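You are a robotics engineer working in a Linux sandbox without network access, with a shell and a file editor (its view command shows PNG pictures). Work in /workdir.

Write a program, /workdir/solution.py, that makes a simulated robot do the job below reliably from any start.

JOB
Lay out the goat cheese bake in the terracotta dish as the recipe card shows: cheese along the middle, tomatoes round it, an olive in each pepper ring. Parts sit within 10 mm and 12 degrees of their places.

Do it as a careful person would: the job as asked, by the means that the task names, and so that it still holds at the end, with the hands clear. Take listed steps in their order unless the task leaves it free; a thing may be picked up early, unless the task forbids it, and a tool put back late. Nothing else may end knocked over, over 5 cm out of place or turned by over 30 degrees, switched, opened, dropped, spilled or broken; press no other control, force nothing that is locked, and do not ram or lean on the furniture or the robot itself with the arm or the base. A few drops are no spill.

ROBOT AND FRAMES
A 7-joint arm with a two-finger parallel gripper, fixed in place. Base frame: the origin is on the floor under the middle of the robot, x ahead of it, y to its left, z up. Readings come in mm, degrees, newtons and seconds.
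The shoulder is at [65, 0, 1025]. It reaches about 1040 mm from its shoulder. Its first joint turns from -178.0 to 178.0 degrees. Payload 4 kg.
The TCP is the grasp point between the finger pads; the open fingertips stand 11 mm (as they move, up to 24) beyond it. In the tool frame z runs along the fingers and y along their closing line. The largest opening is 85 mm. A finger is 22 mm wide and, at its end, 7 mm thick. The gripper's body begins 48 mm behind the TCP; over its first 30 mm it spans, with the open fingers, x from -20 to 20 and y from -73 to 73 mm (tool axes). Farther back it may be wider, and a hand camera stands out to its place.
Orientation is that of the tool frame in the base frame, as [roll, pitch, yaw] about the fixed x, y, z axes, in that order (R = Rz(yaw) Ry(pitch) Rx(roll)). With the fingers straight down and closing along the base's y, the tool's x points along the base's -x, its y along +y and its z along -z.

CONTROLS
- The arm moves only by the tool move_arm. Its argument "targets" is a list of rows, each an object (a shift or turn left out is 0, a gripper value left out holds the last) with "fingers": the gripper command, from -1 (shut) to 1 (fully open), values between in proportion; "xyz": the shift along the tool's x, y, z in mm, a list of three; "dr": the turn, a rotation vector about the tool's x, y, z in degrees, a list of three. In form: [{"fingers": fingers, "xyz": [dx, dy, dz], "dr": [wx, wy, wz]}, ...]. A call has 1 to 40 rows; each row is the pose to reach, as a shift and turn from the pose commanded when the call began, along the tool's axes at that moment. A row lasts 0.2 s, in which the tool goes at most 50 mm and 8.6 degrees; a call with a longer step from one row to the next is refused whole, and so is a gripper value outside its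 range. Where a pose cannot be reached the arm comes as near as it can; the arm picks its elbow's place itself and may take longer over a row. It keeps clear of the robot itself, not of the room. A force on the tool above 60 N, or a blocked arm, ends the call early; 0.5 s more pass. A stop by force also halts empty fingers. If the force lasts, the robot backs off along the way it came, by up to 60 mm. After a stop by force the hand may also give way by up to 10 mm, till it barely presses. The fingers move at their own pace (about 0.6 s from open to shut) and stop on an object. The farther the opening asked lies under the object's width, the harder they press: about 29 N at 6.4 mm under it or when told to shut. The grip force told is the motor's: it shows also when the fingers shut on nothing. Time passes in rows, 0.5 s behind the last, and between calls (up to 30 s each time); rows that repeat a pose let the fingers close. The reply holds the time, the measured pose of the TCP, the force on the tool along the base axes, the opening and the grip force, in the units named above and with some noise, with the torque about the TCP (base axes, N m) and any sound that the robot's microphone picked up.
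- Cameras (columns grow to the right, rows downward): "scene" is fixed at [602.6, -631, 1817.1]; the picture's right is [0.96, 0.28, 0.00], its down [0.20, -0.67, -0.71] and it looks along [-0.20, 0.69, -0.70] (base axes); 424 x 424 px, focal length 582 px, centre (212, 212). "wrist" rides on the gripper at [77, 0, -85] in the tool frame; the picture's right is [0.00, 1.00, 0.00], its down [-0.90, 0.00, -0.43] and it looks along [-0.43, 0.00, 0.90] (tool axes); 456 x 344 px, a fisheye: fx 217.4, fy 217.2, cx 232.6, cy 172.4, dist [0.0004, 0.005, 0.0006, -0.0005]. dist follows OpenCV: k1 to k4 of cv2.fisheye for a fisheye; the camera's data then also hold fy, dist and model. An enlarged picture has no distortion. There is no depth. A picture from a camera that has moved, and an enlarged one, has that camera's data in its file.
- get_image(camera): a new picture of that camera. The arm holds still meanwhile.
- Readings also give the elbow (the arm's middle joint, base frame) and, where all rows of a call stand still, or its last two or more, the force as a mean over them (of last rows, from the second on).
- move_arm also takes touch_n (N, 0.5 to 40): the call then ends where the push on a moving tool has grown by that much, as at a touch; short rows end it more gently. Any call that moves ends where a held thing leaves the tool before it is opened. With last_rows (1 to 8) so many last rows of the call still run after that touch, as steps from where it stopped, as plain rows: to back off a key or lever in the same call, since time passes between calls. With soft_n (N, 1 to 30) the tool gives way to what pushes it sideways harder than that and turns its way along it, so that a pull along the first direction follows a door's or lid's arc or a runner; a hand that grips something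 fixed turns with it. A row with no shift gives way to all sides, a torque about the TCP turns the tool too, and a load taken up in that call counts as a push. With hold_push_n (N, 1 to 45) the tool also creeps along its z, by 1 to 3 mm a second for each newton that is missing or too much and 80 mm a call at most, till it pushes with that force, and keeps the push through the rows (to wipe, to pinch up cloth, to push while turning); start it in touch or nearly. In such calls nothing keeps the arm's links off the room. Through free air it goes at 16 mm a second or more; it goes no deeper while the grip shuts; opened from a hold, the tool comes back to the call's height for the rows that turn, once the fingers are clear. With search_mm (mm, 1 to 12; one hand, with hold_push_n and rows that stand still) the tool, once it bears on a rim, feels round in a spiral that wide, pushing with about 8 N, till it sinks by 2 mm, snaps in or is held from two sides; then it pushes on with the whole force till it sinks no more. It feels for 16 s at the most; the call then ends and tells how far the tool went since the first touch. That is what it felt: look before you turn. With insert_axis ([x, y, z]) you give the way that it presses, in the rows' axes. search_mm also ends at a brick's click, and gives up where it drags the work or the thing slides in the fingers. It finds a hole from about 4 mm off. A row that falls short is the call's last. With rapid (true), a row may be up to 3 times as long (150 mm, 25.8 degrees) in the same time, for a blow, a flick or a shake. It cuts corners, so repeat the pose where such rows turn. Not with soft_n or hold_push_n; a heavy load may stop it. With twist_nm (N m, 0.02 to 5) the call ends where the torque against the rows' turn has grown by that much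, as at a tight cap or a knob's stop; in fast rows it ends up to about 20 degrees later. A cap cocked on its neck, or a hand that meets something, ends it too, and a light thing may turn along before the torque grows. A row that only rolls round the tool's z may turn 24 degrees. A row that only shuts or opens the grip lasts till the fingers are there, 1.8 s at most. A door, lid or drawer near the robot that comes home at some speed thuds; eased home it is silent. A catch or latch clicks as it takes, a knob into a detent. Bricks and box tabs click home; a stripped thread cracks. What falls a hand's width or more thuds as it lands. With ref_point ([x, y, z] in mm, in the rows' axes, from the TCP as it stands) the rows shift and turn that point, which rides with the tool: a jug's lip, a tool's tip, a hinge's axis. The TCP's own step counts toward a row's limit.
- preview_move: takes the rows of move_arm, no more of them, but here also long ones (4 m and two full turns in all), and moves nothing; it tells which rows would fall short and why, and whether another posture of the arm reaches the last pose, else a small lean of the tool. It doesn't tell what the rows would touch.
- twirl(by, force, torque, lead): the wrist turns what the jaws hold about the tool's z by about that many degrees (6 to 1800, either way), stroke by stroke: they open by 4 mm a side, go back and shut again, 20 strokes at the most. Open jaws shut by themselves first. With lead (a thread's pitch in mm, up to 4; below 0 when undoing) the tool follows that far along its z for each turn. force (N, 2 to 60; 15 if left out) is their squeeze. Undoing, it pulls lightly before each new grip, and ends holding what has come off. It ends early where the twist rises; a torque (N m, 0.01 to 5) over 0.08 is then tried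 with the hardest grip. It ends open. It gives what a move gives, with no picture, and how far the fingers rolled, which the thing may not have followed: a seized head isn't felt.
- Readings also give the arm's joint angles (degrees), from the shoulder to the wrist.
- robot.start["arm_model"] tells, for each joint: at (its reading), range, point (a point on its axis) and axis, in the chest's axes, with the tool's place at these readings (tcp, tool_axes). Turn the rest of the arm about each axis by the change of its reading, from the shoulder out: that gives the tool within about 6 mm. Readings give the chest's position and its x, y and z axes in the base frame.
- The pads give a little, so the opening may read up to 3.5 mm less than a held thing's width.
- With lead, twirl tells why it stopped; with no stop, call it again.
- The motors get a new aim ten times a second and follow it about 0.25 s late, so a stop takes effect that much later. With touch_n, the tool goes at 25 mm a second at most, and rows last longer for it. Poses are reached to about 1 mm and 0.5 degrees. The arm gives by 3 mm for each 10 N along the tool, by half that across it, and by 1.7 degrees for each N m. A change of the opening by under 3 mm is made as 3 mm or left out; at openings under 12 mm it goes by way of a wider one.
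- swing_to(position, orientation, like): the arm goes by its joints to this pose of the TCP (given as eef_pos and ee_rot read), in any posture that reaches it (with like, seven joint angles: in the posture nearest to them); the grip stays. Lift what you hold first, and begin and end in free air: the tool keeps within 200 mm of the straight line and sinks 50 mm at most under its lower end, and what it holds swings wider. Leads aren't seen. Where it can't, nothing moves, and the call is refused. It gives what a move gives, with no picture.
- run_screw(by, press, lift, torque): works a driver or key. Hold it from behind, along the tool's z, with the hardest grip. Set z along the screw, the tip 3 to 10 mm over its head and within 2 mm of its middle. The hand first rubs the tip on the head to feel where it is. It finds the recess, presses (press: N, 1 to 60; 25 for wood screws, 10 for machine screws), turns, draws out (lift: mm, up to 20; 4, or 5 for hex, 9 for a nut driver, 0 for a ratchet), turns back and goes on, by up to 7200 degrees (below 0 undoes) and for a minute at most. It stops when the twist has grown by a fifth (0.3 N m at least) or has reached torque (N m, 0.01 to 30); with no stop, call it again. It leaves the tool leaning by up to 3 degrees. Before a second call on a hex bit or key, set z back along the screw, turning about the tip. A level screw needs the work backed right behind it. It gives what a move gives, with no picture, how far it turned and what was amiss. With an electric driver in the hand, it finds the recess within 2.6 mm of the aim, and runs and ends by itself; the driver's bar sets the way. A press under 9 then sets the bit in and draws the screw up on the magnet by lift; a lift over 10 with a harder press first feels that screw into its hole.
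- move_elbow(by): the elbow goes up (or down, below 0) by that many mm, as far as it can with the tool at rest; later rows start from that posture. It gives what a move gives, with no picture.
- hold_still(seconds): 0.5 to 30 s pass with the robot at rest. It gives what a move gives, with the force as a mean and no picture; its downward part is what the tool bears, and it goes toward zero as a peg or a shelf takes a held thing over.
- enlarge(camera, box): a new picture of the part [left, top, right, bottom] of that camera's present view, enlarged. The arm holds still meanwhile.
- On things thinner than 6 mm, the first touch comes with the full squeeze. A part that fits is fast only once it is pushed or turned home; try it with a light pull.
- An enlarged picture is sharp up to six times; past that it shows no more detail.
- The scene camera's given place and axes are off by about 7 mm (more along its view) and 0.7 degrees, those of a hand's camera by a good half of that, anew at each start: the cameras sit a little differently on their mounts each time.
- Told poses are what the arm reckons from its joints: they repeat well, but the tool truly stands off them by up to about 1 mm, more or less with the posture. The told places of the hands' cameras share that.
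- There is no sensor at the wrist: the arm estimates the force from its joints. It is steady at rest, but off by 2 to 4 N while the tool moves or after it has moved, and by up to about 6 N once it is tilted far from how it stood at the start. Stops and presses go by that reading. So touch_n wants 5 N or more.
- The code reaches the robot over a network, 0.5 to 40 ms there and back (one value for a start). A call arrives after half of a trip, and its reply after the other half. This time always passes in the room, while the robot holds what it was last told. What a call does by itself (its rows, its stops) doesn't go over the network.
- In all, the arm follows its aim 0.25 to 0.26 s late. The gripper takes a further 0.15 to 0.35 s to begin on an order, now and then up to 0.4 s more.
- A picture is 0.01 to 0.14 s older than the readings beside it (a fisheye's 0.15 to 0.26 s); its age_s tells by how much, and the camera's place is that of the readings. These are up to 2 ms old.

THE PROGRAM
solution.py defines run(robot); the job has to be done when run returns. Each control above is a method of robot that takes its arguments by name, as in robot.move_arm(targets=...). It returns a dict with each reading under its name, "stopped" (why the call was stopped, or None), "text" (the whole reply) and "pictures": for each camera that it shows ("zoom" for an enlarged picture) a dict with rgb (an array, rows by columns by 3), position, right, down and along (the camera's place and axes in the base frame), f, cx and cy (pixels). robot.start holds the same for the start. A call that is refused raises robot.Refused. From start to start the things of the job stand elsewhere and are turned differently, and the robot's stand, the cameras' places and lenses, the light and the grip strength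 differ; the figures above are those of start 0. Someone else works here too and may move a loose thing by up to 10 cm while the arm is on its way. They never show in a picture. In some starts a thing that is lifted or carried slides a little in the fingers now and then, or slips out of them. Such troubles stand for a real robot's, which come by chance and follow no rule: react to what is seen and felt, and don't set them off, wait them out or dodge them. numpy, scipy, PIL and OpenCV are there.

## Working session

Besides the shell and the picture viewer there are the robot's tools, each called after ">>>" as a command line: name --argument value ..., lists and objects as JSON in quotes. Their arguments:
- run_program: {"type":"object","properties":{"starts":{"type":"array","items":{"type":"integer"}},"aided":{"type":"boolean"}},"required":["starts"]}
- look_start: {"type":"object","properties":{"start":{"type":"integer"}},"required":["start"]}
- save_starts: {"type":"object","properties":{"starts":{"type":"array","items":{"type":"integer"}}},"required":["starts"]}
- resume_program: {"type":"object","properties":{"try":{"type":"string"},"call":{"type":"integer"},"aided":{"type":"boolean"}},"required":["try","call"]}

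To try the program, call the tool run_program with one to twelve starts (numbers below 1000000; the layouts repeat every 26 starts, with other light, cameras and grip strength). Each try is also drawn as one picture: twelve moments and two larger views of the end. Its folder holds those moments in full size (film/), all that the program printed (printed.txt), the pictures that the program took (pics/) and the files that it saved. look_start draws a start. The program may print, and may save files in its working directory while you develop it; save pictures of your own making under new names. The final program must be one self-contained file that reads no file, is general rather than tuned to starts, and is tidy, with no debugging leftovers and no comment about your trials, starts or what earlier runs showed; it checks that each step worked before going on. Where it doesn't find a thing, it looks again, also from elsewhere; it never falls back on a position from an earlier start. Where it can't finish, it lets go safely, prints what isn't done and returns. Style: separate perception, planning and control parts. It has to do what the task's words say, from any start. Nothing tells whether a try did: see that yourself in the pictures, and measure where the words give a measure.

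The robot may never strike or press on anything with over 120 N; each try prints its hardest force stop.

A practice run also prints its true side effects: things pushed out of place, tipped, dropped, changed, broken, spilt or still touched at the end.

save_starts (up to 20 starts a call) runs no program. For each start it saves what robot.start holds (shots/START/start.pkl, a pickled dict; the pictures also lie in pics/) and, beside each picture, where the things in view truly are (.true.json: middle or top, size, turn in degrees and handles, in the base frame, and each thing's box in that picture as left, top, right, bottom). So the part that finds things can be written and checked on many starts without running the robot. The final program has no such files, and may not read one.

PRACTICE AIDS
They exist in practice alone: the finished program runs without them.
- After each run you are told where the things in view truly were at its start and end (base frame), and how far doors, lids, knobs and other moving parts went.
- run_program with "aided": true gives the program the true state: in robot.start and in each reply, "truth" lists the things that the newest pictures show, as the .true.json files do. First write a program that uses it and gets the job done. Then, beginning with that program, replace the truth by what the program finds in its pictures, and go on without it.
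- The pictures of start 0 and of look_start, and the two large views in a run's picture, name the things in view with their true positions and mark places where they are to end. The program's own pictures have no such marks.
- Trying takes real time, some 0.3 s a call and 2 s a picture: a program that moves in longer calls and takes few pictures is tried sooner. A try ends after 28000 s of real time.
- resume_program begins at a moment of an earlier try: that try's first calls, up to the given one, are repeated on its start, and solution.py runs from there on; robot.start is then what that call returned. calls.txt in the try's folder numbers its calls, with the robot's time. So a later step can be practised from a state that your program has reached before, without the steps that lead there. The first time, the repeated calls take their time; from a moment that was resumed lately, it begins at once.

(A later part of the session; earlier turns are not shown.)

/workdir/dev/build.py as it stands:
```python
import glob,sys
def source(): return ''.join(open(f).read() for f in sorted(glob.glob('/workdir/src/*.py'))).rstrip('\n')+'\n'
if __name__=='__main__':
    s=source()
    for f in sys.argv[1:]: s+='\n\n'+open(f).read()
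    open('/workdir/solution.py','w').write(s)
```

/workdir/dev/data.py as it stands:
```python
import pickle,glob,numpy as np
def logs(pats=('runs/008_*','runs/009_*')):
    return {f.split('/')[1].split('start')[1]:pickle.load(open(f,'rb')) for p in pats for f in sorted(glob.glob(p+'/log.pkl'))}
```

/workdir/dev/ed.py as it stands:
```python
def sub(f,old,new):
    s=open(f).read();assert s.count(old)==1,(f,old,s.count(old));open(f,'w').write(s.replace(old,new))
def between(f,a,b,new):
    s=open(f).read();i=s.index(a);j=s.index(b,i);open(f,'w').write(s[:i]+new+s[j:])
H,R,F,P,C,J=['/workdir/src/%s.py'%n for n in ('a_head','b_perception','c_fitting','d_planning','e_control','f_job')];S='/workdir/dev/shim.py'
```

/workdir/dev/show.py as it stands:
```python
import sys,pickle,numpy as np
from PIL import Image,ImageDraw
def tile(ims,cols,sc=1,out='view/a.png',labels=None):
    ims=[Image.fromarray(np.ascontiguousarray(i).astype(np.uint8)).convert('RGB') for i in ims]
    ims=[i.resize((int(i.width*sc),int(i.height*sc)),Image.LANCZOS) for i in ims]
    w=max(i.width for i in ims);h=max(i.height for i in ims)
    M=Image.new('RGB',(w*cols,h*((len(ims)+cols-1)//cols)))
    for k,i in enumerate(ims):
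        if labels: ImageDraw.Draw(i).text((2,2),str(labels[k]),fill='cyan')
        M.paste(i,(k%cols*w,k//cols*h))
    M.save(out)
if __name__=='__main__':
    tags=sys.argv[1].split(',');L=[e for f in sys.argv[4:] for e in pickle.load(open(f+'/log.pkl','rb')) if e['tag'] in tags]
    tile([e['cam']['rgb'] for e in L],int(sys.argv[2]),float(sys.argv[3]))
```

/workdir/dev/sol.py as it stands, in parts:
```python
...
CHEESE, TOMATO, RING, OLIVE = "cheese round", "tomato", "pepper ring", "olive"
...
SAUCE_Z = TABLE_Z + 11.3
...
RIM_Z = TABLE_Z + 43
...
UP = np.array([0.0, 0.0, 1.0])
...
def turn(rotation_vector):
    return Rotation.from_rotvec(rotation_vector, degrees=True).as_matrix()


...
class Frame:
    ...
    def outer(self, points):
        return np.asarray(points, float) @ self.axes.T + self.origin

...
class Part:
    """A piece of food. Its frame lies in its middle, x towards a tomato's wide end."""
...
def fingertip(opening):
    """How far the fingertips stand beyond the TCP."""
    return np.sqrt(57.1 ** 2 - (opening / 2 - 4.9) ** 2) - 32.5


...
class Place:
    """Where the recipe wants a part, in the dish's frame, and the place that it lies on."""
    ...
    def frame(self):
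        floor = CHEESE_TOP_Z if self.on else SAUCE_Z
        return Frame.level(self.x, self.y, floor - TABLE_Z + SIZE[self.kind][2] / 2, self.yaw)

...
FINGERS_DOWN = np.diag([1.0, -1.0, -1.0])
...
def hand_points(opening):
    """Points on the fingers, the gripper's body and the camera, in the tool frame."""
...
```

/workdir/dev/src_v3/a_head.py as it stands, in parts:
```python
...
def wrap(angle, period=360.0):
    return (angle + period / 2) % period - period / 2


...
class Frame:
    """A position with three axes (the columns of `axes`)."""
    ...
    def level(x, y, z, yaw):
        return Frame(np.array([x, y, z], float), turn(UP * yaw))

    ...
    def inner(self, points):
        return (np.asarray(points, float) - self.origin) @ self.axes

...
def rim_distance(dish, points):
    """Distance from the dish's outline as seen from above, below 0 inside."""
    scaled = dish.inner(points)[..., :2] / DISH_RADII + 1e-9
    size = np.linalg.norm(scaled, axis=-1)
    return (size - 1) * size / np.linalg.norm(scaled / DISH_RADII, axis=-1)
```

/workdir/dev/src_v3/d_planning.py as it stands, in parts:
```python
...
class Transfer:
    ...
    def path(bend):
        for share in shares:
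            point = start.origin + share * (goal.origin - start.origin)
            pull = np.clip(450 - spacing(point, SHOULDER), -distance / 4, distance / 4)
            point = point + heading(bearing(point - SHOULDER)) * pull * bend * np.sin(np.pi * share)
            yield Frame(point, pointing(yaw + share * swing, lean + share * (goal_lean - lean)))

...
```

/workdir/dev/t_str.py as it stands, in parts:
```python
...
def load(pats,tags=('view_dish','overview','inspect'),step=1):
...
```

```bash
cd /workdir; cat dev/shim.py; cat dev/S.py; cat dev/t_push.py; cat dev/t_push2.py; cat dev/tr.py; ls runs | tail -30
```

```text
# ---- development logging (not part of the final program) ----
import pickle as _pickle, time as _time, traceback as _tb
_LOG=[];_TXT=open('trace.txt','w');_STATE={}
_KIND={'goat cheese round':CHEESE,'plum tomato':TOMATO,'pepper ring':RING,'black olive':OLIVE}
def _say(*a): print('%6.1f'%_STATE.get('clock',0),*a,file=_TXT,flush=True)
def _vs(part):
    T=[t for t in _STATE.get('truth') or [] if _KIND.get(t['name'])==part.kind]
    s='%s %s yaw %.0f tilt %.0f sc %.2f'%(part.kind[:6],part.centre.round(1),part.frame.yaw,part.frame.tilt,part.score)
    if T:
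        t=min(T,key=lambda t:np.linalg.norm(part.centre-t['centre']))
        s+=' | err %s dyaw %.0f truetilt %.0f'%((part.centre-t['centre']).round(1),0 if part.kind in ROUND else wrap(part.frame.yaw-t['yaw'],360 if part.kind==TOMATO else 180),t['tilt'])
    return s
def _held(r):
    if r['gripper_force']<1 or not r.get('truth'): return ''
    tool=Frame(np.array(r['eef_pos'],float),Rotation.from_euler('xyz',r['ee_rot'],degrees=True).as_matrix())
    t=min(r['truth'],key=lambda t:np.linalg.norm(tool.inner(t['centre'])-[0,0,15]))
    return 'HELD %s yaw %.0f tilt %.0f'%(tool.inner(t['centre']).round(1),wrap(t['yaw']-tool.yaw),t['tilt'])
class _Robot:
    def __init__(s,r): s._r=r;s.start=r.start;s.Refused=r.Refused;s.n=0
    def __getattr__(s,name):
        f=getattr(s._r,name)
        def call(**kw):
            s.n+=1;r=f(**kw);_STATE['clock']=r.get('clock',_STATE.get('clock',0))
            if r.get('truth'): _STATE['truth']=r['truth']
            if name in('get_image','enlarge'):
                who=[fr.name for fr in _tb.extract_stack() if fr.name in vars(Cook)]
                _LOG.append(dict(n=s.n,tag=who[-1],who=who,cam=list(r['pictures'].values())[-1] if name=='get_image' else r['pictures']['zoom'],truth=r.get('truth'),p=_STATE['cook'].arm.reading['eef_pos'],rot=_STATE['cook'].arm.reading['ee_rot'],op=_STATE['cook'].arm.reading['opening'],box=kw.get('box'),mount=_STATE['cook'].camera.mount.origin.tolist()+turn_vector(_STATE['cook'].camera.mount.axes).tolist()))
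                _say('  #%d pic'%s.n,len(_LOG)-1,who[-1])
            else:
                snd=[l for l in r['text'].split('\n') if 'sound' in l.lower() or 'thud' in l.lower()]
                _say('  #%d'%s.n,name,len(kw.get('targets',[])),'T' if 'touch_n' in kw else '',r['eef_pos'],'F',r['contact_force'],'op %.1f/%.1f'%(r['opening'],_STATE['cook'].arm.aimed_opening),'g',r['gripper_force'],'j7',','.join('%d'%r['joint angles'][k] for k in (0,1,2,6)),(r['stopped'] or '')[:60],*snd,_held(r))
            return r
        return call
def _wrap(name,show):
    f=globals()[name]
    def g(*a,**k):
        r=f(*a,**k);_say(name,show(r,*a));return r
    globals()[name]=g
def _idx(views): return [next((i for i in range(len(_LOG)-1,-1,-1) if _LOG[i]['cam'] is v.picture),None) for v in views]
_FITS=[]
def _fit(name):
    def show(r,views,guess,*_):
        _FITS.append((name,_idx(views),guess.kind,guess.frame.origin,guess.frame.axes,r.frame.origin,r.frame.axes,r.score));return _vs(r)
    _wrap(name,show)
_fit('measure_part');_fit('recheck_part')
def _dish(d):
    T=[t for t in _STATE.get('truth') or [] if 'dish' in t['name']]
    return '%s %.1f'%(d.origin[:2].round(1),d.yaw)+(' | err %s %.1f'%((d.origin-T[0]['centre'])[:2].round(1),wrap(d.yaw-T[0]['yaw'],180)) if T else '')
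_wrap('measure_dish',lambda r,*a:_dish(r[0])+' sup %.2f'%r[1])
_wrap('measure_mount',lambda r,*a:'%s %s '%(r[0].origin.round(1),turn_vector(r[0].axes).round(2))+_dish(r[1])+' sup %.2f'%r[2])
_wrap('find_parts',lambda r,v,k,*a:k+' '+' '.join('(%d,%d)%.2f'%(*p.centre[:2],p.score) for p in r))
_PLANS=[]
def _fr(f): return None if f is None else (f.origin,f.axes)
def _plan(r,part,goals,ar):
    pp=lambda p:(p.kind,_fr(p.frame),p.score)
    _PLANS.append(dict(t=_STATE['clock'],part=pp(part),goals=[(_fr(g),c) for g,c in goals],card=_fr(ar.card),dish=_fr(ar.dish),board=_fr(ar.board),placed=[pp(p) for p in ar.placed],loose=[pp(p) for p in ar.loose],shunned=[_fr(p) for p in ar.shunned]))
    if r.cost==np.inf: return 'NONE'
    return 'w %.1f open %.1f cost %.1f/%.1f pick tilt %.0f tw %.0f put tilt %.0f tw %.0f room %.1f %.1f nb %d%s'%(r.grip.width,r.opening,r.grip.cost,r.cost,r.pick.tilt,twist(r.pick),r.put.tilt,twist(r.put),ar.room(r.pick.outer(hand_points(r.opening))),ar.room(r.put.outer(hand_points(r.grip.width+RELEASE_GAP))),len(ar.loose),' NUDGE'*int(r.is_nudge))
_pt=plan_transfer;_pd=plan_detour
def plan_transfer(*a,**k):
    r=_pt(*a,**k)
    if not _STATE.get('detour'): _say('plan_transfer',_plan(r,*a))
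    return r
def plan_detour(part,spots,goals,ar):
    _STATE['detour']=1;r=_pd(part,spots,goals,ar);_STATE['detour']=0;_say('plan_detour',len(spots),_plan(r,part,goals,ar));return r
_init=Cook.__init__
def _i(s,r): _STATE['cook']=s;_init(s,r)
Cook.__init__=_i
_fill=Cook.fill;_SNAP={}
def _snap(c):
    pp=lambda p:(p.kind,_fr(p.frame),p.score)
    return dict(card=_fr(c.card),dish=_fr(c.dish),board=_fr(c.board),wood=c.wood,loose={k:[pp(p) for p in v] for k,v in c.loose.items()},placed={c.places.index(k):pp(p) for k,p in c.placed.items()},vacated=[pp(p) for p in c.vacated],mount=_fr(c.camera.mount),tries=list(c.tries.values()))
def _restore(c,d):
    fr=lambda f:f and Frame(*f);pp=lambda p:Part(p[0],fr(p[1]),p[2])
    c.card,c.dish,c.board,c.wood=fr(d['card']),fr(d['dish']),fr(d['board']),d['wood'];c.camera.mount=fr(d['mount'])
    c.loose={k:[pp(p) for p in v] for k,v in d['loose'].items()};c.placed={c.places[k]:pp(p) for k,p in d['placed'].items()};c.vacated=[pp(p) for p in d['vacated']]
def _resume(folder,call):
    def prepare(c): _restore(c,_pickle.load(open('/workdir/runs/%s/snap.pkl'%folder,'rb'))[call])
    Cook.prepare=prepare;_STATE['resume']=1
def _f(s,place):
    _say('==== FILL',place,'after call',s.robot.n);_SNAP[s.robot.n]=_snap(s)
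    try: _fill(s,place)
    except Trouble as t: _say('TROUBLE',t);raise
    _say('RESULT',place,np.round(place.error(s.placed[place].frame),1) if place in s.placed else None)
Cook.fill=_f
_run=run
def run(robot):
    np.set_printoptions(suppress=True);t0=_time.process_time()
    rb=_Robot(robot)
    if _STATE.get('resume'): rb.start=robot.get_image(camera='wrist')|robot.hold_still(seconds=.5)|{'pictures':robot.get_image(camera='wrist')['pictures']}
    try: _run(rb)
    finally:
        if _STATE.get('truth'):
            T=_STATE['truth']+robot.get_image(camera='scene')['truth'];T=list({(t['name'],*t['centre']):t for t in T}.values());d=[t for t in T if 'dish' in t['name']][-1];c=_STATE['cook']
            D=Frame.level(*d['centre'][:2],TABLE_Z,c.dish.yaw+wrap(d['yaw']-c.dish.yaw,180));out=[];worst=[0,0]
            for pl in recipe():
                g=D@pl.frame;t=min((t for t in T if _KIND.get(t['name'])==pl.kind),key=lambda t:spacing(t['centre'],g.origin));e=np.linalg.norm(g.origin-t['centre']);a=t['tilt'] if pl.kind in ROUND else abs(wrap(t['yaw']-g.yaw,180))
                worst=[max(worst[0],e),max(worst[1],a)];out.append('%s%.0f/%.0f%s'%(pl.kind[0],e,a,'r%d'%t['tilt'] if t['tilt']>6 else ''))
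            _say('END worst %.1f %.1f :'%tuple(worst),*out)
        _say('cpu',_time.process_time()-t0);c=_STATE['cook']
        _pickle.dump(_SNAP,open('snap.pkl','wb'));_pickle.dump(_LOG,open('log.pkl','wb'));_pickle.dump(dict(fits=_FITS,plans=_PLANS,card=c.card and (c.card.origin,c.card.axes),wood=c.wood),open('fits.pkl','wb'))
import sys;sys.path.insert(0,'/workdir/dev')
import build,types,pickle,time
if open('/workdir/dev/sol.py').read()!=build.source(): open('/workdir/dev/sol.py','w').write(build.source())
from sol import *
import sol
from data import logs
from show import tile
KIND={'goat cheese round':CHEESE,'plum tomato':TOMATO,'pepper ring':RING,'black olive':OLIVE}
def view(e):
    return View.of(e['cam'],Frame(np.array(e['p'],float),Rotation.from_euler('xyz',e['rot'],degrees=True).as_matrix()),e['op'])
def cardof(L):
    c=L[0]['card'];return Frame.level(c[0],c[1],743,np.degrees(c[2]))
def mount(x): return Frame(np.array(x[:3]),turn(x[3:6]))
np.set_printoptions(linewidth=200,suppress=True)
import sys;sys.path.insert(0,'/workdir/dev')
from S import *
import glob
# true cheese offsets (dish frame) before the tomatoes, after the first side, after the second
for f in sorted(sum([glob.glob('/workdir/runs/'+p) for p in sys.argv[1:]],[])):
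    L=pickle.load(open(f+'/log.pkl','rb'));SN=pickle.load(open(f+'/snap.pkl','rb'));out=[]
    for cnt in (3,6,9):
        ks=[k for k,v in SN.items() if len(v['placed'])==cnt]
        if not ks: continue
        e=[e for e in L if e['n']<=ks[-1] and e['tag']=='view_dish'][-2];d=[t for t in e['truth'] if 'dish' in t['name']][0];D0=Frame(*SN[ks[-1]]['dish'])
        D=Frame.level(*d['centre'][:2],740,D0.yaw+wrap(d['yaw']-D0.yaw,180))
        C=sorted([D.inner(t['centre'])[:2] for t in e['truth'] if 'cheese' in t['name'] and rim_distance(D,np.array(t['centre']))<0],key=lambda p:p[0])
        out.append(' '.join('%+2.0f,%+2.0f'%(c[0]-x,c[1]) for c,x in zip(C,(-60,0,60))))
    print(f[14:],' | '.join(out),' dish err',(D.inner(D0.origin))[:2].round(1))
import sys;sys.path.insert(0,'/workdir/dev')
from S import *
import glob,re
fr=lambda f:f and Frame(*f);pp=lambda p:Part(p[0],fr(p[1]),p[2])
rows=[]
for f in sorted(sum([glob.glob('/workdir/runs/'+p) for p in sys.argv[1:]],[])):
    L=pickle.load(open(f+'/log.pkl','rb'))
    for i,e in enumerate(L):
        if e['tag']!='transfer' or not e['truth']: continue
        tool=Frame(np.array(e['p'],float),Rotation.from_euler('xyz',e['rot'],degrees=True).as_matrix())
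        if not 33<e['op']<38.5: continue
        # release pose from the trace
        txt=open(f+'/trace.txt').read();m=re.search(r'#%d move_arm \d+ T \[(.*?)\].*\n.*#%d move_arm \d+  \[(.*?)\].*\n.*hold_still.*op (\S+)/'%(e['n']+1,e['n']+2),txt)
        if not m or i+3>=len(L) or L[i+1]['tag']!='view_dish': continue
        p0,p1=(np.array(eval(m[k])) for k in (1,2));op=float(m[3])
        prev=[g for g in L[:i] if g['tag']=='view_dish'][-2]
        A=[np.array(t['centre']) for t in prev['truth'] if 'cheese' in t['name']];B=[np.array(t['centre']) for t in L[i+2]['truth'] if 'cheese' in t['name']]
        if not A or not B: continue
        a=min(A,key=lambda c:spacing(c,p1));b=min(B,key=lambda c:spacing(c,a))
        pts=Frame(p1,tool.axes).outer(hand_points(op));low=pts[pts[:,2]<771.3+1]
        room=np.hypot(*(low-a).T[:2]).min()-24
        rows.append((room,(b-a)[:2]@unit((a-p1)[:2]),771.3-pts[:,2].min(),tool.tilt,np.linalg.norm((p1-p0)[:2])))
R=np.array(sorted(rows))
for k in range(0,len(R),10): print(R[k:k+10].mean(0).round(1),R[k:k+10,1].std().round(1))
import sys,re
d,a,b=sys.argv[1],float(sys.argv[2]),float(sys.argv[3])
for l in open(f'/workdir/runs/{d}/trace.txt'):
    t=float(l.split()[0])
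    if a<=t<=b and not re.search(r'find_parts|recheck_part| pic ' if len(sys.argv)<5 else sys.argv[4],l):
        l=re.sub(r'F \[[^,]*, [^,]*, ([^\]]*)\]',r'Fz\1',l);l=re.sub(r' j7 \S+','',l);l=re.sub(r' +',' ',l).replace('move_arm','mv').replace('hold_still 0','hs').replace(', ',' ')
        print(l.rstrip()[:170])
039_start5
040_start14
040_start15
040_start17
040_start5
040_start6
041_start35
041_start36
041_start37
041_start38
042_start12
042_start17
042_start19
042_start21
042_start22
042_start23
043_start22
044_start19
045_start35
045_start39
045_start40
045_start41
045_start42
045_start43
045_start44
045_start45
045_start46
045_start47
045_start48
045_start49
```

```bash
cd /workdir; python3 - <<'E'
import sys;sys.path.insert(0,'dev')
import os;os.chdir('dev')
from ed import *
s=open('t_push2.py').read()
s=s.replace("        room=np","        if not len(low): continue\n        room=np")
open('t_push2.py','w').write(s)
E
python3 dev/S.py; python3 dev/t_push2.py '045_*' '040_*' '039_*' '038_*'; python3 dev/t_push.py '045_*'; grep 'END worst' runs/045_*/trace.txt | cut -c1-200
```

```text
045_start35 +0,-0 +1,-0 -0,+0 | +1,-2 +1,+0 -2,-5 | +1,-2 +1,-0 -3,-0  dish err [-0.2  0.6]
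045_start39 +1,-1 +0,+0 +0,-0 | +1,-1 +0,+0 -1,-4 | +2,+3 -1,+1 -2,-3  dish err [0.  0.7]
045_start40 +1,+0 +1,-0 +0,-0 | +1,-1 +1,-0 -0,-2 | +2,+3 +1,-1 -1,+1  dish err [ 0.9 -1. ]
045_start41 -0,+0 +1,+2 -0,+0 | +1,-4 +1,+2 -1,-4 | -0,-5 +0,+1 -2,-4  dish err [-1.5 -0.1]
045_start42 +2,+1 -1,+1 +1,+0 | +3,-4 -1,+1 +1,+0 | +3,+1 -1,+1 -1,+3  dish err [-0.7  1.2]
045_start43 +1,-1 +1,+1 +1,-0 | +1,-5 +1,+1 -1,-3 | +3,+0 +1,+1 +0,-2  dish err [ 1.  -0.3]
045_start44 +1,+1 +0,+1 +2,+2 | -0,+0 -1,+1 +2,-0 | +3,+4 -0,+1 -5,-3  dish err [-0.4  0.5]
045_start45 -1,-1 -2,-2 -0,-0 | +0,-7 -2,-2 -0,-0 | +1,-6 -2,-2 -1,+2  dish err [ 0.6 -0.8]
045_start46 -0,+1 -2,+2 -2,+1 | -0,-1 -3,+3 -4,-2 | +1,+1 -3,+1 -3,-3  dish err [0.9 0.2]
045_start47 +1,-1 +1,-1 +1,-1 | +2,-6 +1,-1 +1,-2 | +61,-1 +60,+0  dish err [ 0.4 -1.2]
045_start48 -0,+0 -0,+1 -1,+2 | +1,-2 -0,+1 -1,-1 | +2,+2 -0,+1 -3,+4  dish err [0.6 1.3]
045_start49 +0,+0 +1,+0 +0,+0 | +2,-4 +1,+0 -0,-2 | +3,+0 +1,+0 -0,-2  dish err [0.8 0.4]
runs/045_start35/trace.txt: 673.1 END worst 4.1 5.0 : c2/0 c1/0 c3/0 t4/1 t2/1 t2/1 t4/4 t2/2 t1/0 p0/0 p1/0 p0/0 o2/5 o3/2 o2/2
runs/045_start39/trace.txt:1061.9 END worst 6.3 4.0 : c4/0 c1/0 c4/0 t3/0 t4/0 t3/0 t3/0 t1/2 t1/1 p1/0 p1/0 p1/0 o2/2 o6/4 o5/4
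runs/045_start40/trace.txt: 984.9 END worst 3.7 5.0 : c4/0 c1/0 c1/0 t2/2 t3/2 t1/1 t3/0 t2/0 t2/0 p1/0 p1/0 p1/0 o1/5 o2/0 o1/3
runs/045_start41/trace.txt: 859.8 END worst 4.9 6.0 : c5/0 c1/0 c4/0 t4/0 t3/0 t3/0 t1/2 t1/2 t1/1 p3/0 p2/0 p3/0 o5/4 o3/6 o3/4r54
runs/045_start42/trace.txt: 755.0 END worst 5.3 4.0 : c4/0 c1/0 c3/0 t3/0 t5/0 t3/1 t1/0 t2/2 t2/1 p0/0 p1/0 p1/0 o1/1 o1/1 o3/4
runs/045_start43/trace.txt: 701.8 END worst 3.5 4.0 : c3/0 c2/0 c3/0 t3/0 t3/0 t1/0 t2/2 t1/0 t2/0 p1/0 p1/0 p1/0 o0/2 o3/4 o2/1
runs/045_start44/trace.txt:3298.2 END worst 59.3 87.0 : c4/0 c1/0 c15/87r87 t2/2 t3/0 t2/0 t2/0 t2/0 t1/1 p1/0 p1/0 p59/0 o2/3 o1/3 o26/2
runs/045_start45/trace.txt: 691.9 END worst 8.5 3.0 : c9/0 c3/0 c3/0 t1/0 t3/0 t1/0 t6/0 t2/0 t4/0 p3/0 p0/0 p2/0 o3/1 o3/1 o3/3
runs/045_start46/trace.txt: 805.9 END worst 4.4 5.0 : c1/0 c3/0 c4/0 t3/2 t3/2 t1/0 t1/0 t2/2 t1/1 p1/0 p1/0 p1/0 o2/4 o3/5r125 o1/2
runs/045_start47/trace.txt:1004.7 END worst 4.7 5.0 : c1/0 c1/0 c0/0 t1/0 t2/0 t3/0 t1/2 t5/0 t3/1 p1/0 p1/0 p1/0 o4/5 o4/4 o4/4
runs/045_start48/trace.txt:1420.1 END worst 5.0 3.0 : c3/0 c1/0 c5/0 t4/2 t3/0 t2/0 t2/0 t1/0 t1/0 p1/0 p0/0 p0/0 o1/3 o1/2 o2/2
runs/045_start49/trace.txt: 692.5 END worst 4.2 4.0 : c3/0 c1/0 c2/0 t3/1 t4/2 t2/0 t2/2 t2/1 t1/2 p1/0 p2/0 p2/0 o3/4 o4/1 o1/4Traceback (most recent call last):
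  File "/workdir/dev/t_push2.py", line 7, in <module>
    L=pickle.load(open(f+'/log.pkl','rb'))
                  ~~~~^^^^^^^^^^^^^^^^^^^
FileNotFoundError: [Errno 2] No such file or directory: '/workdir/runs/038_start15/log.pkl'
```

```bash
cd /workdir; python3 dev/t_push2.py '045_*' '040_*' '042_*'; ls runs/*/log.pkl | wc -l; df -h /workdir | tail -1; grep -n "plan_transfer" runs/045_start45/trace.txt | cut -c1-150 | head -20
```

```text
70
/dev/vda        252G   15G   67G  18% /
59:  87.1 plan_transfer w 48.0 open 64.0 cost 2.0/4.7 pick tilt 16 tw -37 put tilt 16 tw -1 room 4.8 21.4 nb 0
104: 127.1 plan_transfer w 48.0 open 64.0 cost 1.0/2.0 pick tilt 12 tw -15 put tilt 8 tw 3 room 13.5 16.4 nb 1
152: 167.2 plan_transfer w 48.0 open 64.0 cost 0.0/0.0 pick tilt 0 tw 5 put tilt 0 tw 6 room 34.2 19.4 nb 0
197: 203.1 plan_transfer w 38.5 open 54.5 cost 0.0/7.2 pick tilt 0 tw -14 put tilt 0 tw -22 room 15.9 1.7 nb 5
244: 239.1 plan_transfer w 38.5 open 54.5 cost 3.0/9.9 pick tilt 8 tw -2 put tilt 8 tw -49 room 15.6 2.1 nb 3
291: 274.3 plan_transfer w 38.5 open 54.5 cost 0.0/0.1 pick tilt 0 tw -5 put tilt 0 tw -34 room 14.9 6.8 nb 2
339: 310.0 plan_transfer w 38.5 open 54.5 cost 5.0/30.9 pick tilt 10 tw -18 put tilt 10 tw -34 room 38.9 -2.5 nb 1
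390: 371.5 plan_transfer w 38.5 open 54.5 cost 2.0/16.1 pick tilt 0 tw -21 put tilt 0 tw -1 room 63.7 -0.3 nb 1
442: 434.9 plan_transfer w 38.5 open 54.5 cost 0.0/1.7 pick tilt 0 tw -19 put tilt 0 tw -19 room 62.9 4.6 nb 0
493: 470.7 plan_transfer w 41.0 open 57.0 cost 1.5/3.1 pick tilt 8 tw -1 put tilt 8 tw -1 room 18.4 6.1 nb 1
546: 505.2 plan_transfer w 41.0 open 57.0 cost 0.0/0.0 pick tilt 0 tw 3 put tilt 0 tw 3 room 15.4 9.2 nb 1
599: 537.7 plan_transfer w 41.0 open 57.0 cost 4.0/6.3 pick tilt 18 tw -74 put tilt 16 tw 5 room 9.2 7.7 nb 0
655: 578.8 plan_transfer w 17.6 open 33.6 cost 0.0/3.9 pick tilt 0 tw -80 put tilt 0 tw -30 room 26.5 5.1 nb 1
722: 618.9 plan_transfer w 17.6 open 33.6 cost 1.4/5.6 pick tilt 8 tw 6 put tilt 8 tw -29 room 23.4 5.1 nb 0
789: 656.1 plan_transfer w 17.6 open 33.6 cost 0.0/3.7 pick tilt 0 tw -63 put tilt 0 tw -23 room 6.5 5.1 nb 0Traceback (most recent call last):
  File "/workdir/dev/t_push2.py", line 7, in <module>
    L=pickle.load(open(f+'/log.pkl','rb'))
                  ~~~~^^^^^^^^^^^^^^^^^^^
FileNotFoundError: [Errno 2] No such file or directory: '/workdir/runs/040_start14/log.pkl'
```

```bash
cd /workdir; python3 dev/t_push2.py '045_*' '042_*' '039_*'; ls runs/*/log.pkl | cut -d/ -f2 | cut -d_ -f1 | uniq -c | tr '\n' ' '; python3 dev/tr.py 045_start45 203 240 | head -60
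```

```text
      1 005       1 006       2 007       4 008       8 009       1 010       1 011       6 013       8 025      12 030       6 034       6 042       1 043       1 044      12 045  203.1 #124 mv 6 [213.9 543.1 917.1] Fz0.0 op 85.2/85.0 g 0.1
 203.1 measure_part tomato [118.1 624.3 760.5] yaw 71 tilt 0 sc 0.79 | err [1.1 0.3 0.5] dyaw 0 truetilt 0
 203.1 plan_transfer w 38.5 open 54.5 cost 0.0/7.2 pick tilt 0 tw -14 put tilt 0 tw -22 room 15.9 1.7 nb 5
 205.8 #126 mv 7 [117.9 624.7 830.5] Fz0.4 op 54.4/54.5 g 0.0
 206.9 #127 mv 3 [118.3 624.3 831.0] Fz0.0 op 54.4/54.5 g 0.1
 210.3 #129 mv 14 T [117.8 623.8 775.6] Fz0.5 op 54.4/54.5 g 0.0
 212.3 #130 mv 3 [118.1 623.8 775.9] Fz1.5 op 36.0/31.9 g 12.9 HELD [ 0.2 -0.1 15.9] yaw -0 tilt 1
 213.3 #131 hs [118.1 623.9 775.9] Fz1.6 op 36.0/31.9 g 12.6 HELD [ 0.1 -0.1 15.9] yaw -0 tilt 1
 214.7 #132 mv 4 [117.9 623.6 783.7] Fz-2.1 op 35.6/31.9 g 12.5 HELD [ 0.5 0. 15.7] yaw -0 tilt 2
 216.2 #133 mv 5 [118.1 624.4 835.1] Fz-2.5 op 35.6/31.9 g 12.6 HELD [ 0.6 -0.2 16.1] yaw -0 tilt 2
 219.9 #134 mv 16 [272.6 355.4 835.9] Fz-0.8 op 35.6/31.9 g 12.6 HELD [-0. 0.5 15.9] yaw -1 tilt 2
 219.9 measure_dish [361.1 331.6] 21.9 | err [-0.9 -1.4] 0.9 sup 0.41
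 223.7 #136 mv 16 T [273.4 355.4 783.8] Fz1.5 op 35.6/31.9 g 11.9 HELD [ 0.9 -0.1 15.8] yaw -1 tilt 2
 225.0 #137 mv 3 [274.3 354.7 782.9] Fz1.5 op 41.6/41.1 g 0.0
 226.1 #138 hs [274.3 354.7 782.9] Fz1.5 op 41.6/41.1 g 0.1
 227.6 #139 mv 5 [273.9 355.8 823.2] Fz-2.9 op 41.6/41.1 g 0.0
 228.7 #140 mv 3 [273.3 355.1 852.9] Fz-1.0 op 41.6/41.1 g 0.0
 230.6 #141 mv 7 [318.3 281.8 946.8] Fz-0.5 op 85.2/85.0 g 0.1
 230.6 measure_dish [362.1 332.6] 21.1 | err [ 0.1 -0.4] 0.1 sup 0.79
 232.4 #144 mv 6 [392.8 215.7 947.6] Fz0.0 op 85.2/85.0 g 0.0
 232.4 measure_part cheese [310.4 305.1 761.3] yaw 0 tilt 0 sc 0.62 | err [1.4 0.1 0.3] dyaw 0 truetilt 0
 232.4 measure_part tomato [275.2 355.3 767.8] yaw 36 tilt 0 sc 0.74 | err [ 1.2 -0.7 -0.2] dyaw -1 truetilt 0
 232.4 RESULT tomato at (-74 51) in the dish [2. 1.4]
 232.4 ==== FILL tomato at (74 51) in the dish after call 145
 237.3 #146 mv 16 [215.2 586.9 915.1] Fz1.1 op 85.2/85.0 g 0.0
 239.1 #149 mv 6 [314.0 562.3 918.3] Fz0.6 op 85.2/85.0 g 0.0
 239.1 measure_part tomato [236. 662.7 760.5] yaw 74 tilt 0 sc 0.83 | err [ 1. -0.3 0.5] dyaw -0 truetilt 0
 239.1 plan_transfer w 38.5 open 54.5 cost 3.0/9.9 pick tilt 8 tw -2 put tilt 8 tw -49 room 15.6 2.1 nb 3Traceback (most recent call last):
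  File "/workdir/dev/t_push2.py", line 7, in <module>
    L=pickle.load(open(f+'/log.pkl','rb'))
                  ~~~~^^^^^^^^^^^^^^^^^^^
FileNotFoundError: [Errno 2] No such file or directory: '/workdir/runs/039_start14/log.pkl'
```

```bash
cd /workdir; python3 dev/t_push2.py '045_*' '034_*' '030_*'
```

```text
[-4.4  5.   9.   4.8  1.6] 0.7
[-3.1  3.9  8.1  3.5  1.5] 1.1
[-2.3  3.5  9.1  7.   1. ] 1.5
[-2.   3.   8.4  1.8  1.1] 1.4
[-1.5  2.7  8.1  4.1  1.1] 1.2
[-1.3  3.2  9.4  4.6  1.2] 1.8
[-0.9  3.   8.6  3.5  1.3] 1.4
[-0.3  1.7  8.1  5.6  1. ] 1.1
[-0.   1.8  8.3  6.5  0.9] 1.9
[0.3 2.  9.5 6.9 1. ] 2.0
[0.8 0.6 8.9 8.3 0.8] 1.1
[2.2 0.4 7.6 5.7 0.7] 1.0
[ 3.7  0.  10.2  0.1  0.2] 0.0
[4.4 0.  9.9 2.6 0.3] 0.0
[5.1 0.  9.4 3.3 0.1] 0.0
[5.6 0.  9.1 1.8 0.1] 0.0
[6.2 0.  9.5 1.7 0.2] 0.0
[7.5 0.  8.8 7.  0.1] 0.0
```

```bash
cd /workdir; cat > dev/t_push3.py <<'E'
import sys;sys.path.insert(0,'/workdir/dev')
from S import *
f='/workdir/runs/'+sys.argv[1]
L=pickle.load(open(f+'/log.pkl','rb'));SN=pickle.load(open(f+'/snap.pkl','rb'));D0=Frame(*SN[max(SN)]['dish'])
last=None
for i,e in enumerate(L):
    if e['tag']!='view_dish' or L[i-1]['tag']=='view_dish' or not e['truth']: continue
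    d=[t for t in e['truth'] if 'dish' in t['name']][0]
    D=Frame.level(*d['centre'][:2],740,D0.yaw+wrap(d['yaw']-D0.yaw,180))
    C=sorted([D.inner(t['centre'])[:2] for t in e['truth'] if 'cheese' in t['name'] and rim_distance(D,np.array(t['centre']))<0],key=lambda p:p[0])
    print(e['n'],np.round(d['centre'][:2],1),d['yaw'],' '.join('%+5.1f,%+5.1f'%(c[0],c[1]) for c in C))
E
python3 dev/t_push3.py 045_start45; tail -5 runs/045_start45/trace.txt | cut -c1-200
```

```text
64 [362. 333.] 21.0 -60.5, -1.4
90 [362. 333.] 21.0 -60.5, -1.4  -2.0, -2.4
117 [362. 333.] 21.0 -60.5, -1.4  -2.0, -2.4 +59.8, -0.5
142 [362. 333.] 21.0 -59.5, -7.1  -1.7, -1.5 +59.8, -0.5
167 [362. 333.] 21.0 -59.5, -7.1  -1.7, -1.5 +59.8, -0.5
192 [362. 333.] 21.0 -59.5, -7.1  -1.7, -1.5 +59.8, -0.5
218 [362. 333.] 21.0 -59.2, -6.2  -2.0, -2.4 +59.8, -0.5
243 [362. 333.] 21.0 -59.2, -6.2  -2.0, -2.4 +58.7, +2.1
268 [362. 333.] 21.0 -59.2, -6.2  -2.0, -2.4 +58.7, +2.1
294 [362. 333.] 21.0 -59.2, -6.2  -2.0, -2.4 +58.7, +2.1
319 [362. 333.] 21.0 -59.2, -6.2  -2.0, -2.4 +58.7, +2.1
346 [362. 333.] 21.0 -59.2, -6.2  -2.0, -2.4 +58.7, +2.1
371 [362. 333.] 21.0 -58.9, -8.4  -2.0, -2.4 +58.7, +2.1
401 [362. 333.] 21.0 -58.9, -8.4  -2.0, -2.4 +58.7, +2.1
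431 [362. 333.] 21.0 -58.9, -8.4  -2.0, -2.4 +58.7, +2.1
 690.4 find_parts olive 
 690.4 RESULT olive at (60, 0) in the dish [2.8 4.4]
 691.9   #440 move_arm 3  [416.1, 245.4, 903.0] F [-0.7, 3.0, -2.2] op 85.2/85.0 g 0.0 j7 35,25,1,11  
 691.9 END worst 8.5 3.0 : c9/0 c3/0 c3/0 t1/0 t3/0 t1/0 t6/0 t2/0 t4/0 p3/0 p0/0 p2/0 o3/1 o3/1 o3/3
 691.9 cpu 99.21420771300001
```

```bash
cd /workdir; cat > dev/t_corner.py <<'E'
import sys;sys.path.insert(0,'/workdir/dev')
from S import *
import sol
dish=Frame.level(500,0,740,90);card=Frame.level(2000,0,743,0)
ch=Part(CHEESE,dish@Place(CHEESE,-60,0).frame);ch2=Part(CHEESE,dish@Place(CHEESE,0,0).frame)
far=Frame.level(5000,0,740,0)
pl=Place(TOMATO,-74,51,16.5);f0=dish@pl.frame
def room_c(pts):
    local=ch.frame.inner(pts);return np.maximum(np.hypot(*local.T[:2])-24,4*(local[:,2]-10)).min()
def room_w(pts):
    rim=rim_distance(dish,pts);wall=np.interp(pts[:,2],[SAUCE_Z,RIM_Z],[-10,-5])-rim
    return np.maximum.reduce([rim,pts[:,2]-RIM_Z,wall]).min()
for tips in (7,9,11,13):
  for roll in (0,-10,10,-20,20):
    axes=turn(UP*180)@FINGERS_DOWN@turn([roll,0,0])
    bm=(16.5-tips)/abs(axes[2,2]);tool=f0@Frame(axes@[0,0,bm-fingertip(38.5)],axes)
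    print(tips,roll,'cheese %.1f %.1f wall %.1f %.1f'%tuple(fn(tool.outer(hand_points(o))) for fn in (room_c,room_w) for o in (35.6,41.6)))
E
python3 dev/t_corner.py
```

```text
7 0 cheese -0.9 -3.9 wall 5.1 2.7
7 -10 cheese -2.4 -5.5 wall 8.4 5.8
7 10 cheese 0.5 -1.0 wall 1.9 -1.1
7 -20 cheese -4.2 -7.3 wall 10.2 7.9
7 20 cheese 2.0 -0.5 wall -2.7 -3.4
9 0 cheese -0.9 -3.9 wall 5.1 4.3
9 -10 cheese -2.8 -5.9 wall 9.1 6.5
9 10 cheese 1.8 0.3 wall 1.9 -1.1
9 -20 cheese -5.0 -8.0 wall 11.2 8.9
9 20 cheese 2.7 0.2 wall -1.9 -3.1
11 0 cheese -0.9 -2.4 wall 5.9 4.6
11 -10 cheese -3.1 -4.1 wall 9.8 7.1
11 10 cheese 3.4 0.6 wall 1.9 -0.2
11 -20 cheese -5.7 -6.8 wall 12.3 10.0
11 20 cheese 3.5 3.6 wall -1.1 -3.0
13 0 cheese 0.6 1.1 wall 7.8 4.9
13 -10 cheese -1.3 -4.4 wall 10.4 7.8
13 10 cheese 3.8 1.0 wall 1.6 1.7
13 -20 cheese -3.7 -6.8 wall 13.3 10.8
13 20 cheese 4.6 8.2 wall -1.5 -2.9
```

```bash
cd /workdir; cat dev/t_put.py; cat dev/t_plan.py; cat dev/olives.py; cat dev/ed.py
```

```text
from S import *
dish=Frame.level(450,250,740,-50);card=Frame.level(5000,5000,0,45)
c=Cook.__new__(Cook);c.card=card;c.dish=dish;c.board=None;c.shunned=[];c.vacated=[];c.loose={}
R=recipe()
for dy in (-3,0,2,4,6,8):
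  for pl in R[4:6]:
    c.placed={q:Part(q.kind,q.frame.shifted(np.array([0,dy,0])*(q.kind==CHEESE))) for q in R[:R.index(pl)]}
    ar=c.around();p=Part(pl.kind,Frame.level(400,-100,744+SIZE[pl.kind][2]/2,-20));t0=time.time()
    q=plan_transfer(p,c.goals(pl),ar);g=q.grip
    rel=dish.inverse()@q.result.frame
    depth=fingertip(g.width)-g.tool.inner([0,0,0])[2]
    print(dy,pl,'cost %.1f/%.1f tilt %.0f depth %.1f'%(g.cost,q.cost,q.put.tilt,depth),'lean',turn_vector((dish@pl.frame).axes.T@q.put.axes@pointing(yaw_and_lean(q.put.axes)[0],np.zeros(3)).T@(dish@pl.frame).axes).round(),'off',(rel.origin-pl.frame.origin).round(1),'room',[round(ar.room(q.put.outer(hand_points(g.width+k))),1) for k in(-2,0,4,8)],'%.1fs'%(time.time()-t0))
from S import *
import json
for s in range(26):
    st=pickle.load(open('shots/%d/start.pkl'%s,'rb'));T=json.load(open('shots/%d/pics/000_scene.true.json'%s))
    T=T if isinstance(T,list) else [v for v in T.values() if isinstance(v,list) and v and isinstance(v[0],dict)][0]
    card=find_card(View.of(st['pictures']['scene']));t=T[0];w=card.yaw-55;dish=Frame.level(*t['centre'][:2],740,w+wrap(t['yaw']-w,180))
    tool=Frame(np.array(st['eef_pos']),Rotation.from_euler('xyz',st['ee_rot'],degrees=True).as_matrix());seat=tool.inverse()@View.of(st['pictures']['wrist']).eye
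    P=[Part(KIND[t['name']],Frame.level(*t['centre'],t['yaw'])) for t in T if t['name'] in KIND]
    c=Cook.__new__(Cook);c.card=card;c.dish=dish;c.board=None;c.placed={};c.shunned=[];c.vacated=[];c.loose={};out=[];t0=time.time()
    for pl in recipe():
        p=next(p for p in P if p.kind==pl.kind);P.remove(p);ar=c.around();G=c.goals(pl)
        try: d=VIEW_DISTANCE[p.kind];plan_view(seat,p.centre+d*UP,p.centre,ar,baseline=.42*d);g=(dish@pl.frame).origin;plan_view(seat,g+d*UP,g,ar,baseline=.42*d)
        except Trouble: out.append('NOVIEW')
        q=plan_transfer(p,G,ar);o='%s%.0f'%(pl.kind[0],q.cost)
        if q.cost>16: o+='>%.0f'%plan_detour(p,c.free_spots(p),G,ar).cost
        elif pl.kind==TOMATO and s<2: o+='(%.1f %.1f)'%(pl.error((dish.inverse()@q.result.frame))[0],ar.room(q.put.outer(hand_points(42.5))))
        out.append(o);c.placed[pl]=Part(pl.kind,pl.frame);c.vacated.append(np.r_[p.centre[:2],p.foot])
    print(s,*out,'%.0fs'%(time.time()-t0),flush=True)
import sys,re,glob
for d in sorted(glob.glob(sys.argv[1])):
    B=open(d+'/trace.txt').read().split('==== FILL ')[1:]
    for b in B:
        if not b.startswith('olive'): continue
        m=re.findall(r'measure_part olive \[(.*?)\] yaw \S+ tilt \S+ sc (\S+) \| err \[(.*?)\] dyaw (\S+) truetilt (\S+)',b)
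        p=re.findall(r'plan_\w+ (?:\d+ )?w (\S+) open (\S+) cost (\S+) pick tilt (\S+).*?room (\S+ \S+)',b)
        h=re.findall(r'op (\S+)/\S+ g (\S+).*HELD \[(.*?)\] yaw (\S+) tilt (\S+)',b)
        r=re.findall(r'(RESULT|TROUBLE) (?:olive at .* dish )?(.*)',b)
        f=lambda x:'op%s g%s [%s] y%d t%s'%(x[0],x[1],' '.join(x[2].split()),(int(x[3])+90)%180-90,x[4])
        z=float(m[0][0].split()[2]) if m else 0
        if z>775 and not p: print('      -> seen',r[0][1] if r else '','dyaw',m[0][3],'tilt',m[0][4]);continue
        print(d[-7:],'z%.0f'%z,'dyaw',m and m[0][3],'plan',p and p[-1][2:4],'|',h and f(h[0]),'>',h and f(h[-1]),r and r[0][0]=='TROUBLE' and r[0][1][:30] or '')
def sub(f,old,new):
    s=open(f).read();assert s.count(old)==1,(f,old,s.count(old));open(f,'w').write(s.replace(old,new))
def between(f,a,b,new):
    s=open(f).read();i=s.index(a);j=s.index(b,i);open(f,'w').write(s[:i]+new+s[j:])
H,R,F,P,C,J=['/workdir/src/%s.py'%n for n in ('a_head','b_perception','c_fitting','d_planning','e_control','f_job')];S='/workdir/dev/shim.py'
```

```bash
cd /workdir; for s in 39 47 40; do echo == $s; grep -E "FILL|TROUBLE|RESULT" runs/045_start$s/trace.txt | grep -v "FILL" | cut -c1-110; done
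```

```text
== 39
  88.0 RESULT cheese round at (-60, 0) in the dish [2.1 0. ]
 125.9 RESULT cheese round at (0, 0) in the dish [1.1 0. ]
 164.0 RESULT cheese round at (60, 0) in the dish [1.3 0. ]
 205.1 RESULT tomato at (-74, 51) in the dish [3.7 0.7]
 258.9 RESULT tomato at (74, 51) in the dish [4.2 0.4]
 297.9 RESULT tomato at (0, 61) in the dish [2.8 0.2]
 340.7 RESULT tomato at (-74, -51) in the dish [0.5 2.9]
 408.7 RESULT tomato at (74, -51) in the dish [0.5 0.5]
 450.4 RESULT tomato at (0, -61) in the dish [2.3 2.5]
 483.2 RESULT pepper ring at (-60, 0) in the dish [1. 0.]
 519.3 RESULT pepper ring at (0, 0) in the dish [1.4 0. ]
 586.2 RESULT pepper ring at (60, 0) in the dish [1.4 0. ]
 623.9 RESULT olive at (-60, 0) in the dish [5.8 0. ]
 724.8 RESULT olive at (-60, 0) in the dish None
 762.0 RESULT pepper ring at (-60, 0) in the dish [1.2 0. ]
 798.7 RESULT olive at (-60, 0) in the dish [5.8 0. ]
 803.6 RESULT olive at (-60, 0) in the dish [3.1 3.5]
 840.5 RESULT olive at (0, 0) in the dish [5.9 0. ]
 944.3 RESULT olive at (0, 0) in the dish None
 978.0 RESULT pepper ring at (0, 0) in the dish [1.9 0. ]
1016.3 RESULT olive at (0, 0) in the dish [6. 0.]
1020.8 RESULT olive at (0, 0) in the dish [6.9 5.3]
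1056.0 RESULT olive at (60, 0) in the dish [5.9 0. ]
1060.3 RESULT olive at (60, 0) in the dish [4.7 4.6]
== 47
  87.8 RESULT cheese round at (-60, 0) in the dish [1.9 0. ]
 124.5 RESULT cheese round at (0, 0) in the dish [1.8 0. ]
 193.3 RESULT cheese round at (60, 0) in the dish [1.2 0. ]
 227.6 RESULT tomato at (-74, 51) in the dish [1.4 0. ]
 264.7 RESULT tomato at (74, 51) in the dish [3.1 0.6]
 300.3 RESULT tomato at (0, 61) in the dish [1.9 0.8]
 367.5 RESULT tomato at (-74, -51) in the dish [2.  1.8]
 420.7 RESULT tomato at (74, -51) in the dish [3.3 1.1]
 456.6 RESULT tomato at (0, -61) in the dish [2.3 0.6]
 490.7 RESULT pepper ring at (-60, 0) in the dish [1. 0.]
 528.1 RESULT pepper ring at (0, 0) in the dish [0.7 0. ]
 603.0 RESULT cheese round at (-60, 0) in the dish None
 645.0 RESULT cheese round at (-60, 0) in the dish [0.7 0. ]
 684.2 RESULT pepper ring at (-60, 0) in the dish [1.7 0. ]
 718.0 RESULT pepper ring at (60, 0) in the dish [0.9 0. ]
 752.6 RESULT olive at (-60, 0) in the dish [6. 0.]
 848.2 RESULT olive at (-60, 0) in the dish None
 882.0 RESULT pepper ring at (-60, 0) in the dish [1.7 0. ]
 918.7 RESULT olive at (-60, 0) in the dish [6. 0.]
 923.3 RESULT olive at (-60, 0) in the dish [3.4 5.5]
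 959.0 RESULT olive at (0, 0) in the dish [5.8 0. ]
 963.6 RESULT olive at (0, 0) in the dish [4.8 1.9]
 998.3 RESULT olive at (60, 0) in the dish [5.8 0. ]
1003.1 RESULT olive at (60, 0) in the dish [4.4 4.4]
== 40
  74.6 TROUBLE the fingers did not get hold of the cheese round
 123.6 RESULT cheese round at (-60, 0) in the dish [1.9 0. ]
 160.7 RESULT cheese round at (0, 0) in the dish [1.2 0. ]
 195.3 RESULT cheese round at (60, 0) in the dish [0.7 0. ]
 235.4 RESULT tomato at (-74, 51) in the dish [2.6 2.7]
 278.6 RESULT tomato at (74, 51) in the dish [3.1 1.5]
 319.1 RESULT tomato at (0, 61) in the dish [2.  1.7]
 394.0 RESULT tomato at (-74, -51) in the dish [2.7 2.7]
 465.6 RESULT tomato at (74, -51) in the dish [1.7 1.1]
 507.6 RESULT tomato at (0, -61) in the dish [2.1 1.1]
 546.5 RESULT pepper ring at (-60, 0) in the dish [1.3 0. ]
 584.3 RESULT pepper ring at (0, 0) in the dish [1.2 0. ]
 621.4 RESULT pepper ring at (60, 0) in the dish [0.6 0. ]
 659.3 RESULT olive at (-60, 0) in the dish [5.7 0. ]
 664.2 RESULT olive at (-60, 0) in the dish [1.6 6.2]
 703.3 RESULT olive at (0, 0) in the dish [5.8 0. ]
 707.7 RESULT olive at (0, 0) in the dish [3.4 0.2]
 752.2 RESULT olive at (60, 0) in the dish None
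 795.8 RESULT olive at (60, 0) in the dish [5.8 0. ]
 854.8 TROUBLE stopped on the way: stopped in row 17: the held thing left the tool; the commanded pose is now 
 902.1 RESULT pepper ring at (60, 0) in the dish None
 939.8 RESULT pepper ring at (60, 0) in the dish [1.5 0. ]
 979.2 RESULT olive at (60, 0) in the dish [5.9 0. ]
 983.4 RESULT olive at (60, 0) in the dish [2.2 3.2]
```

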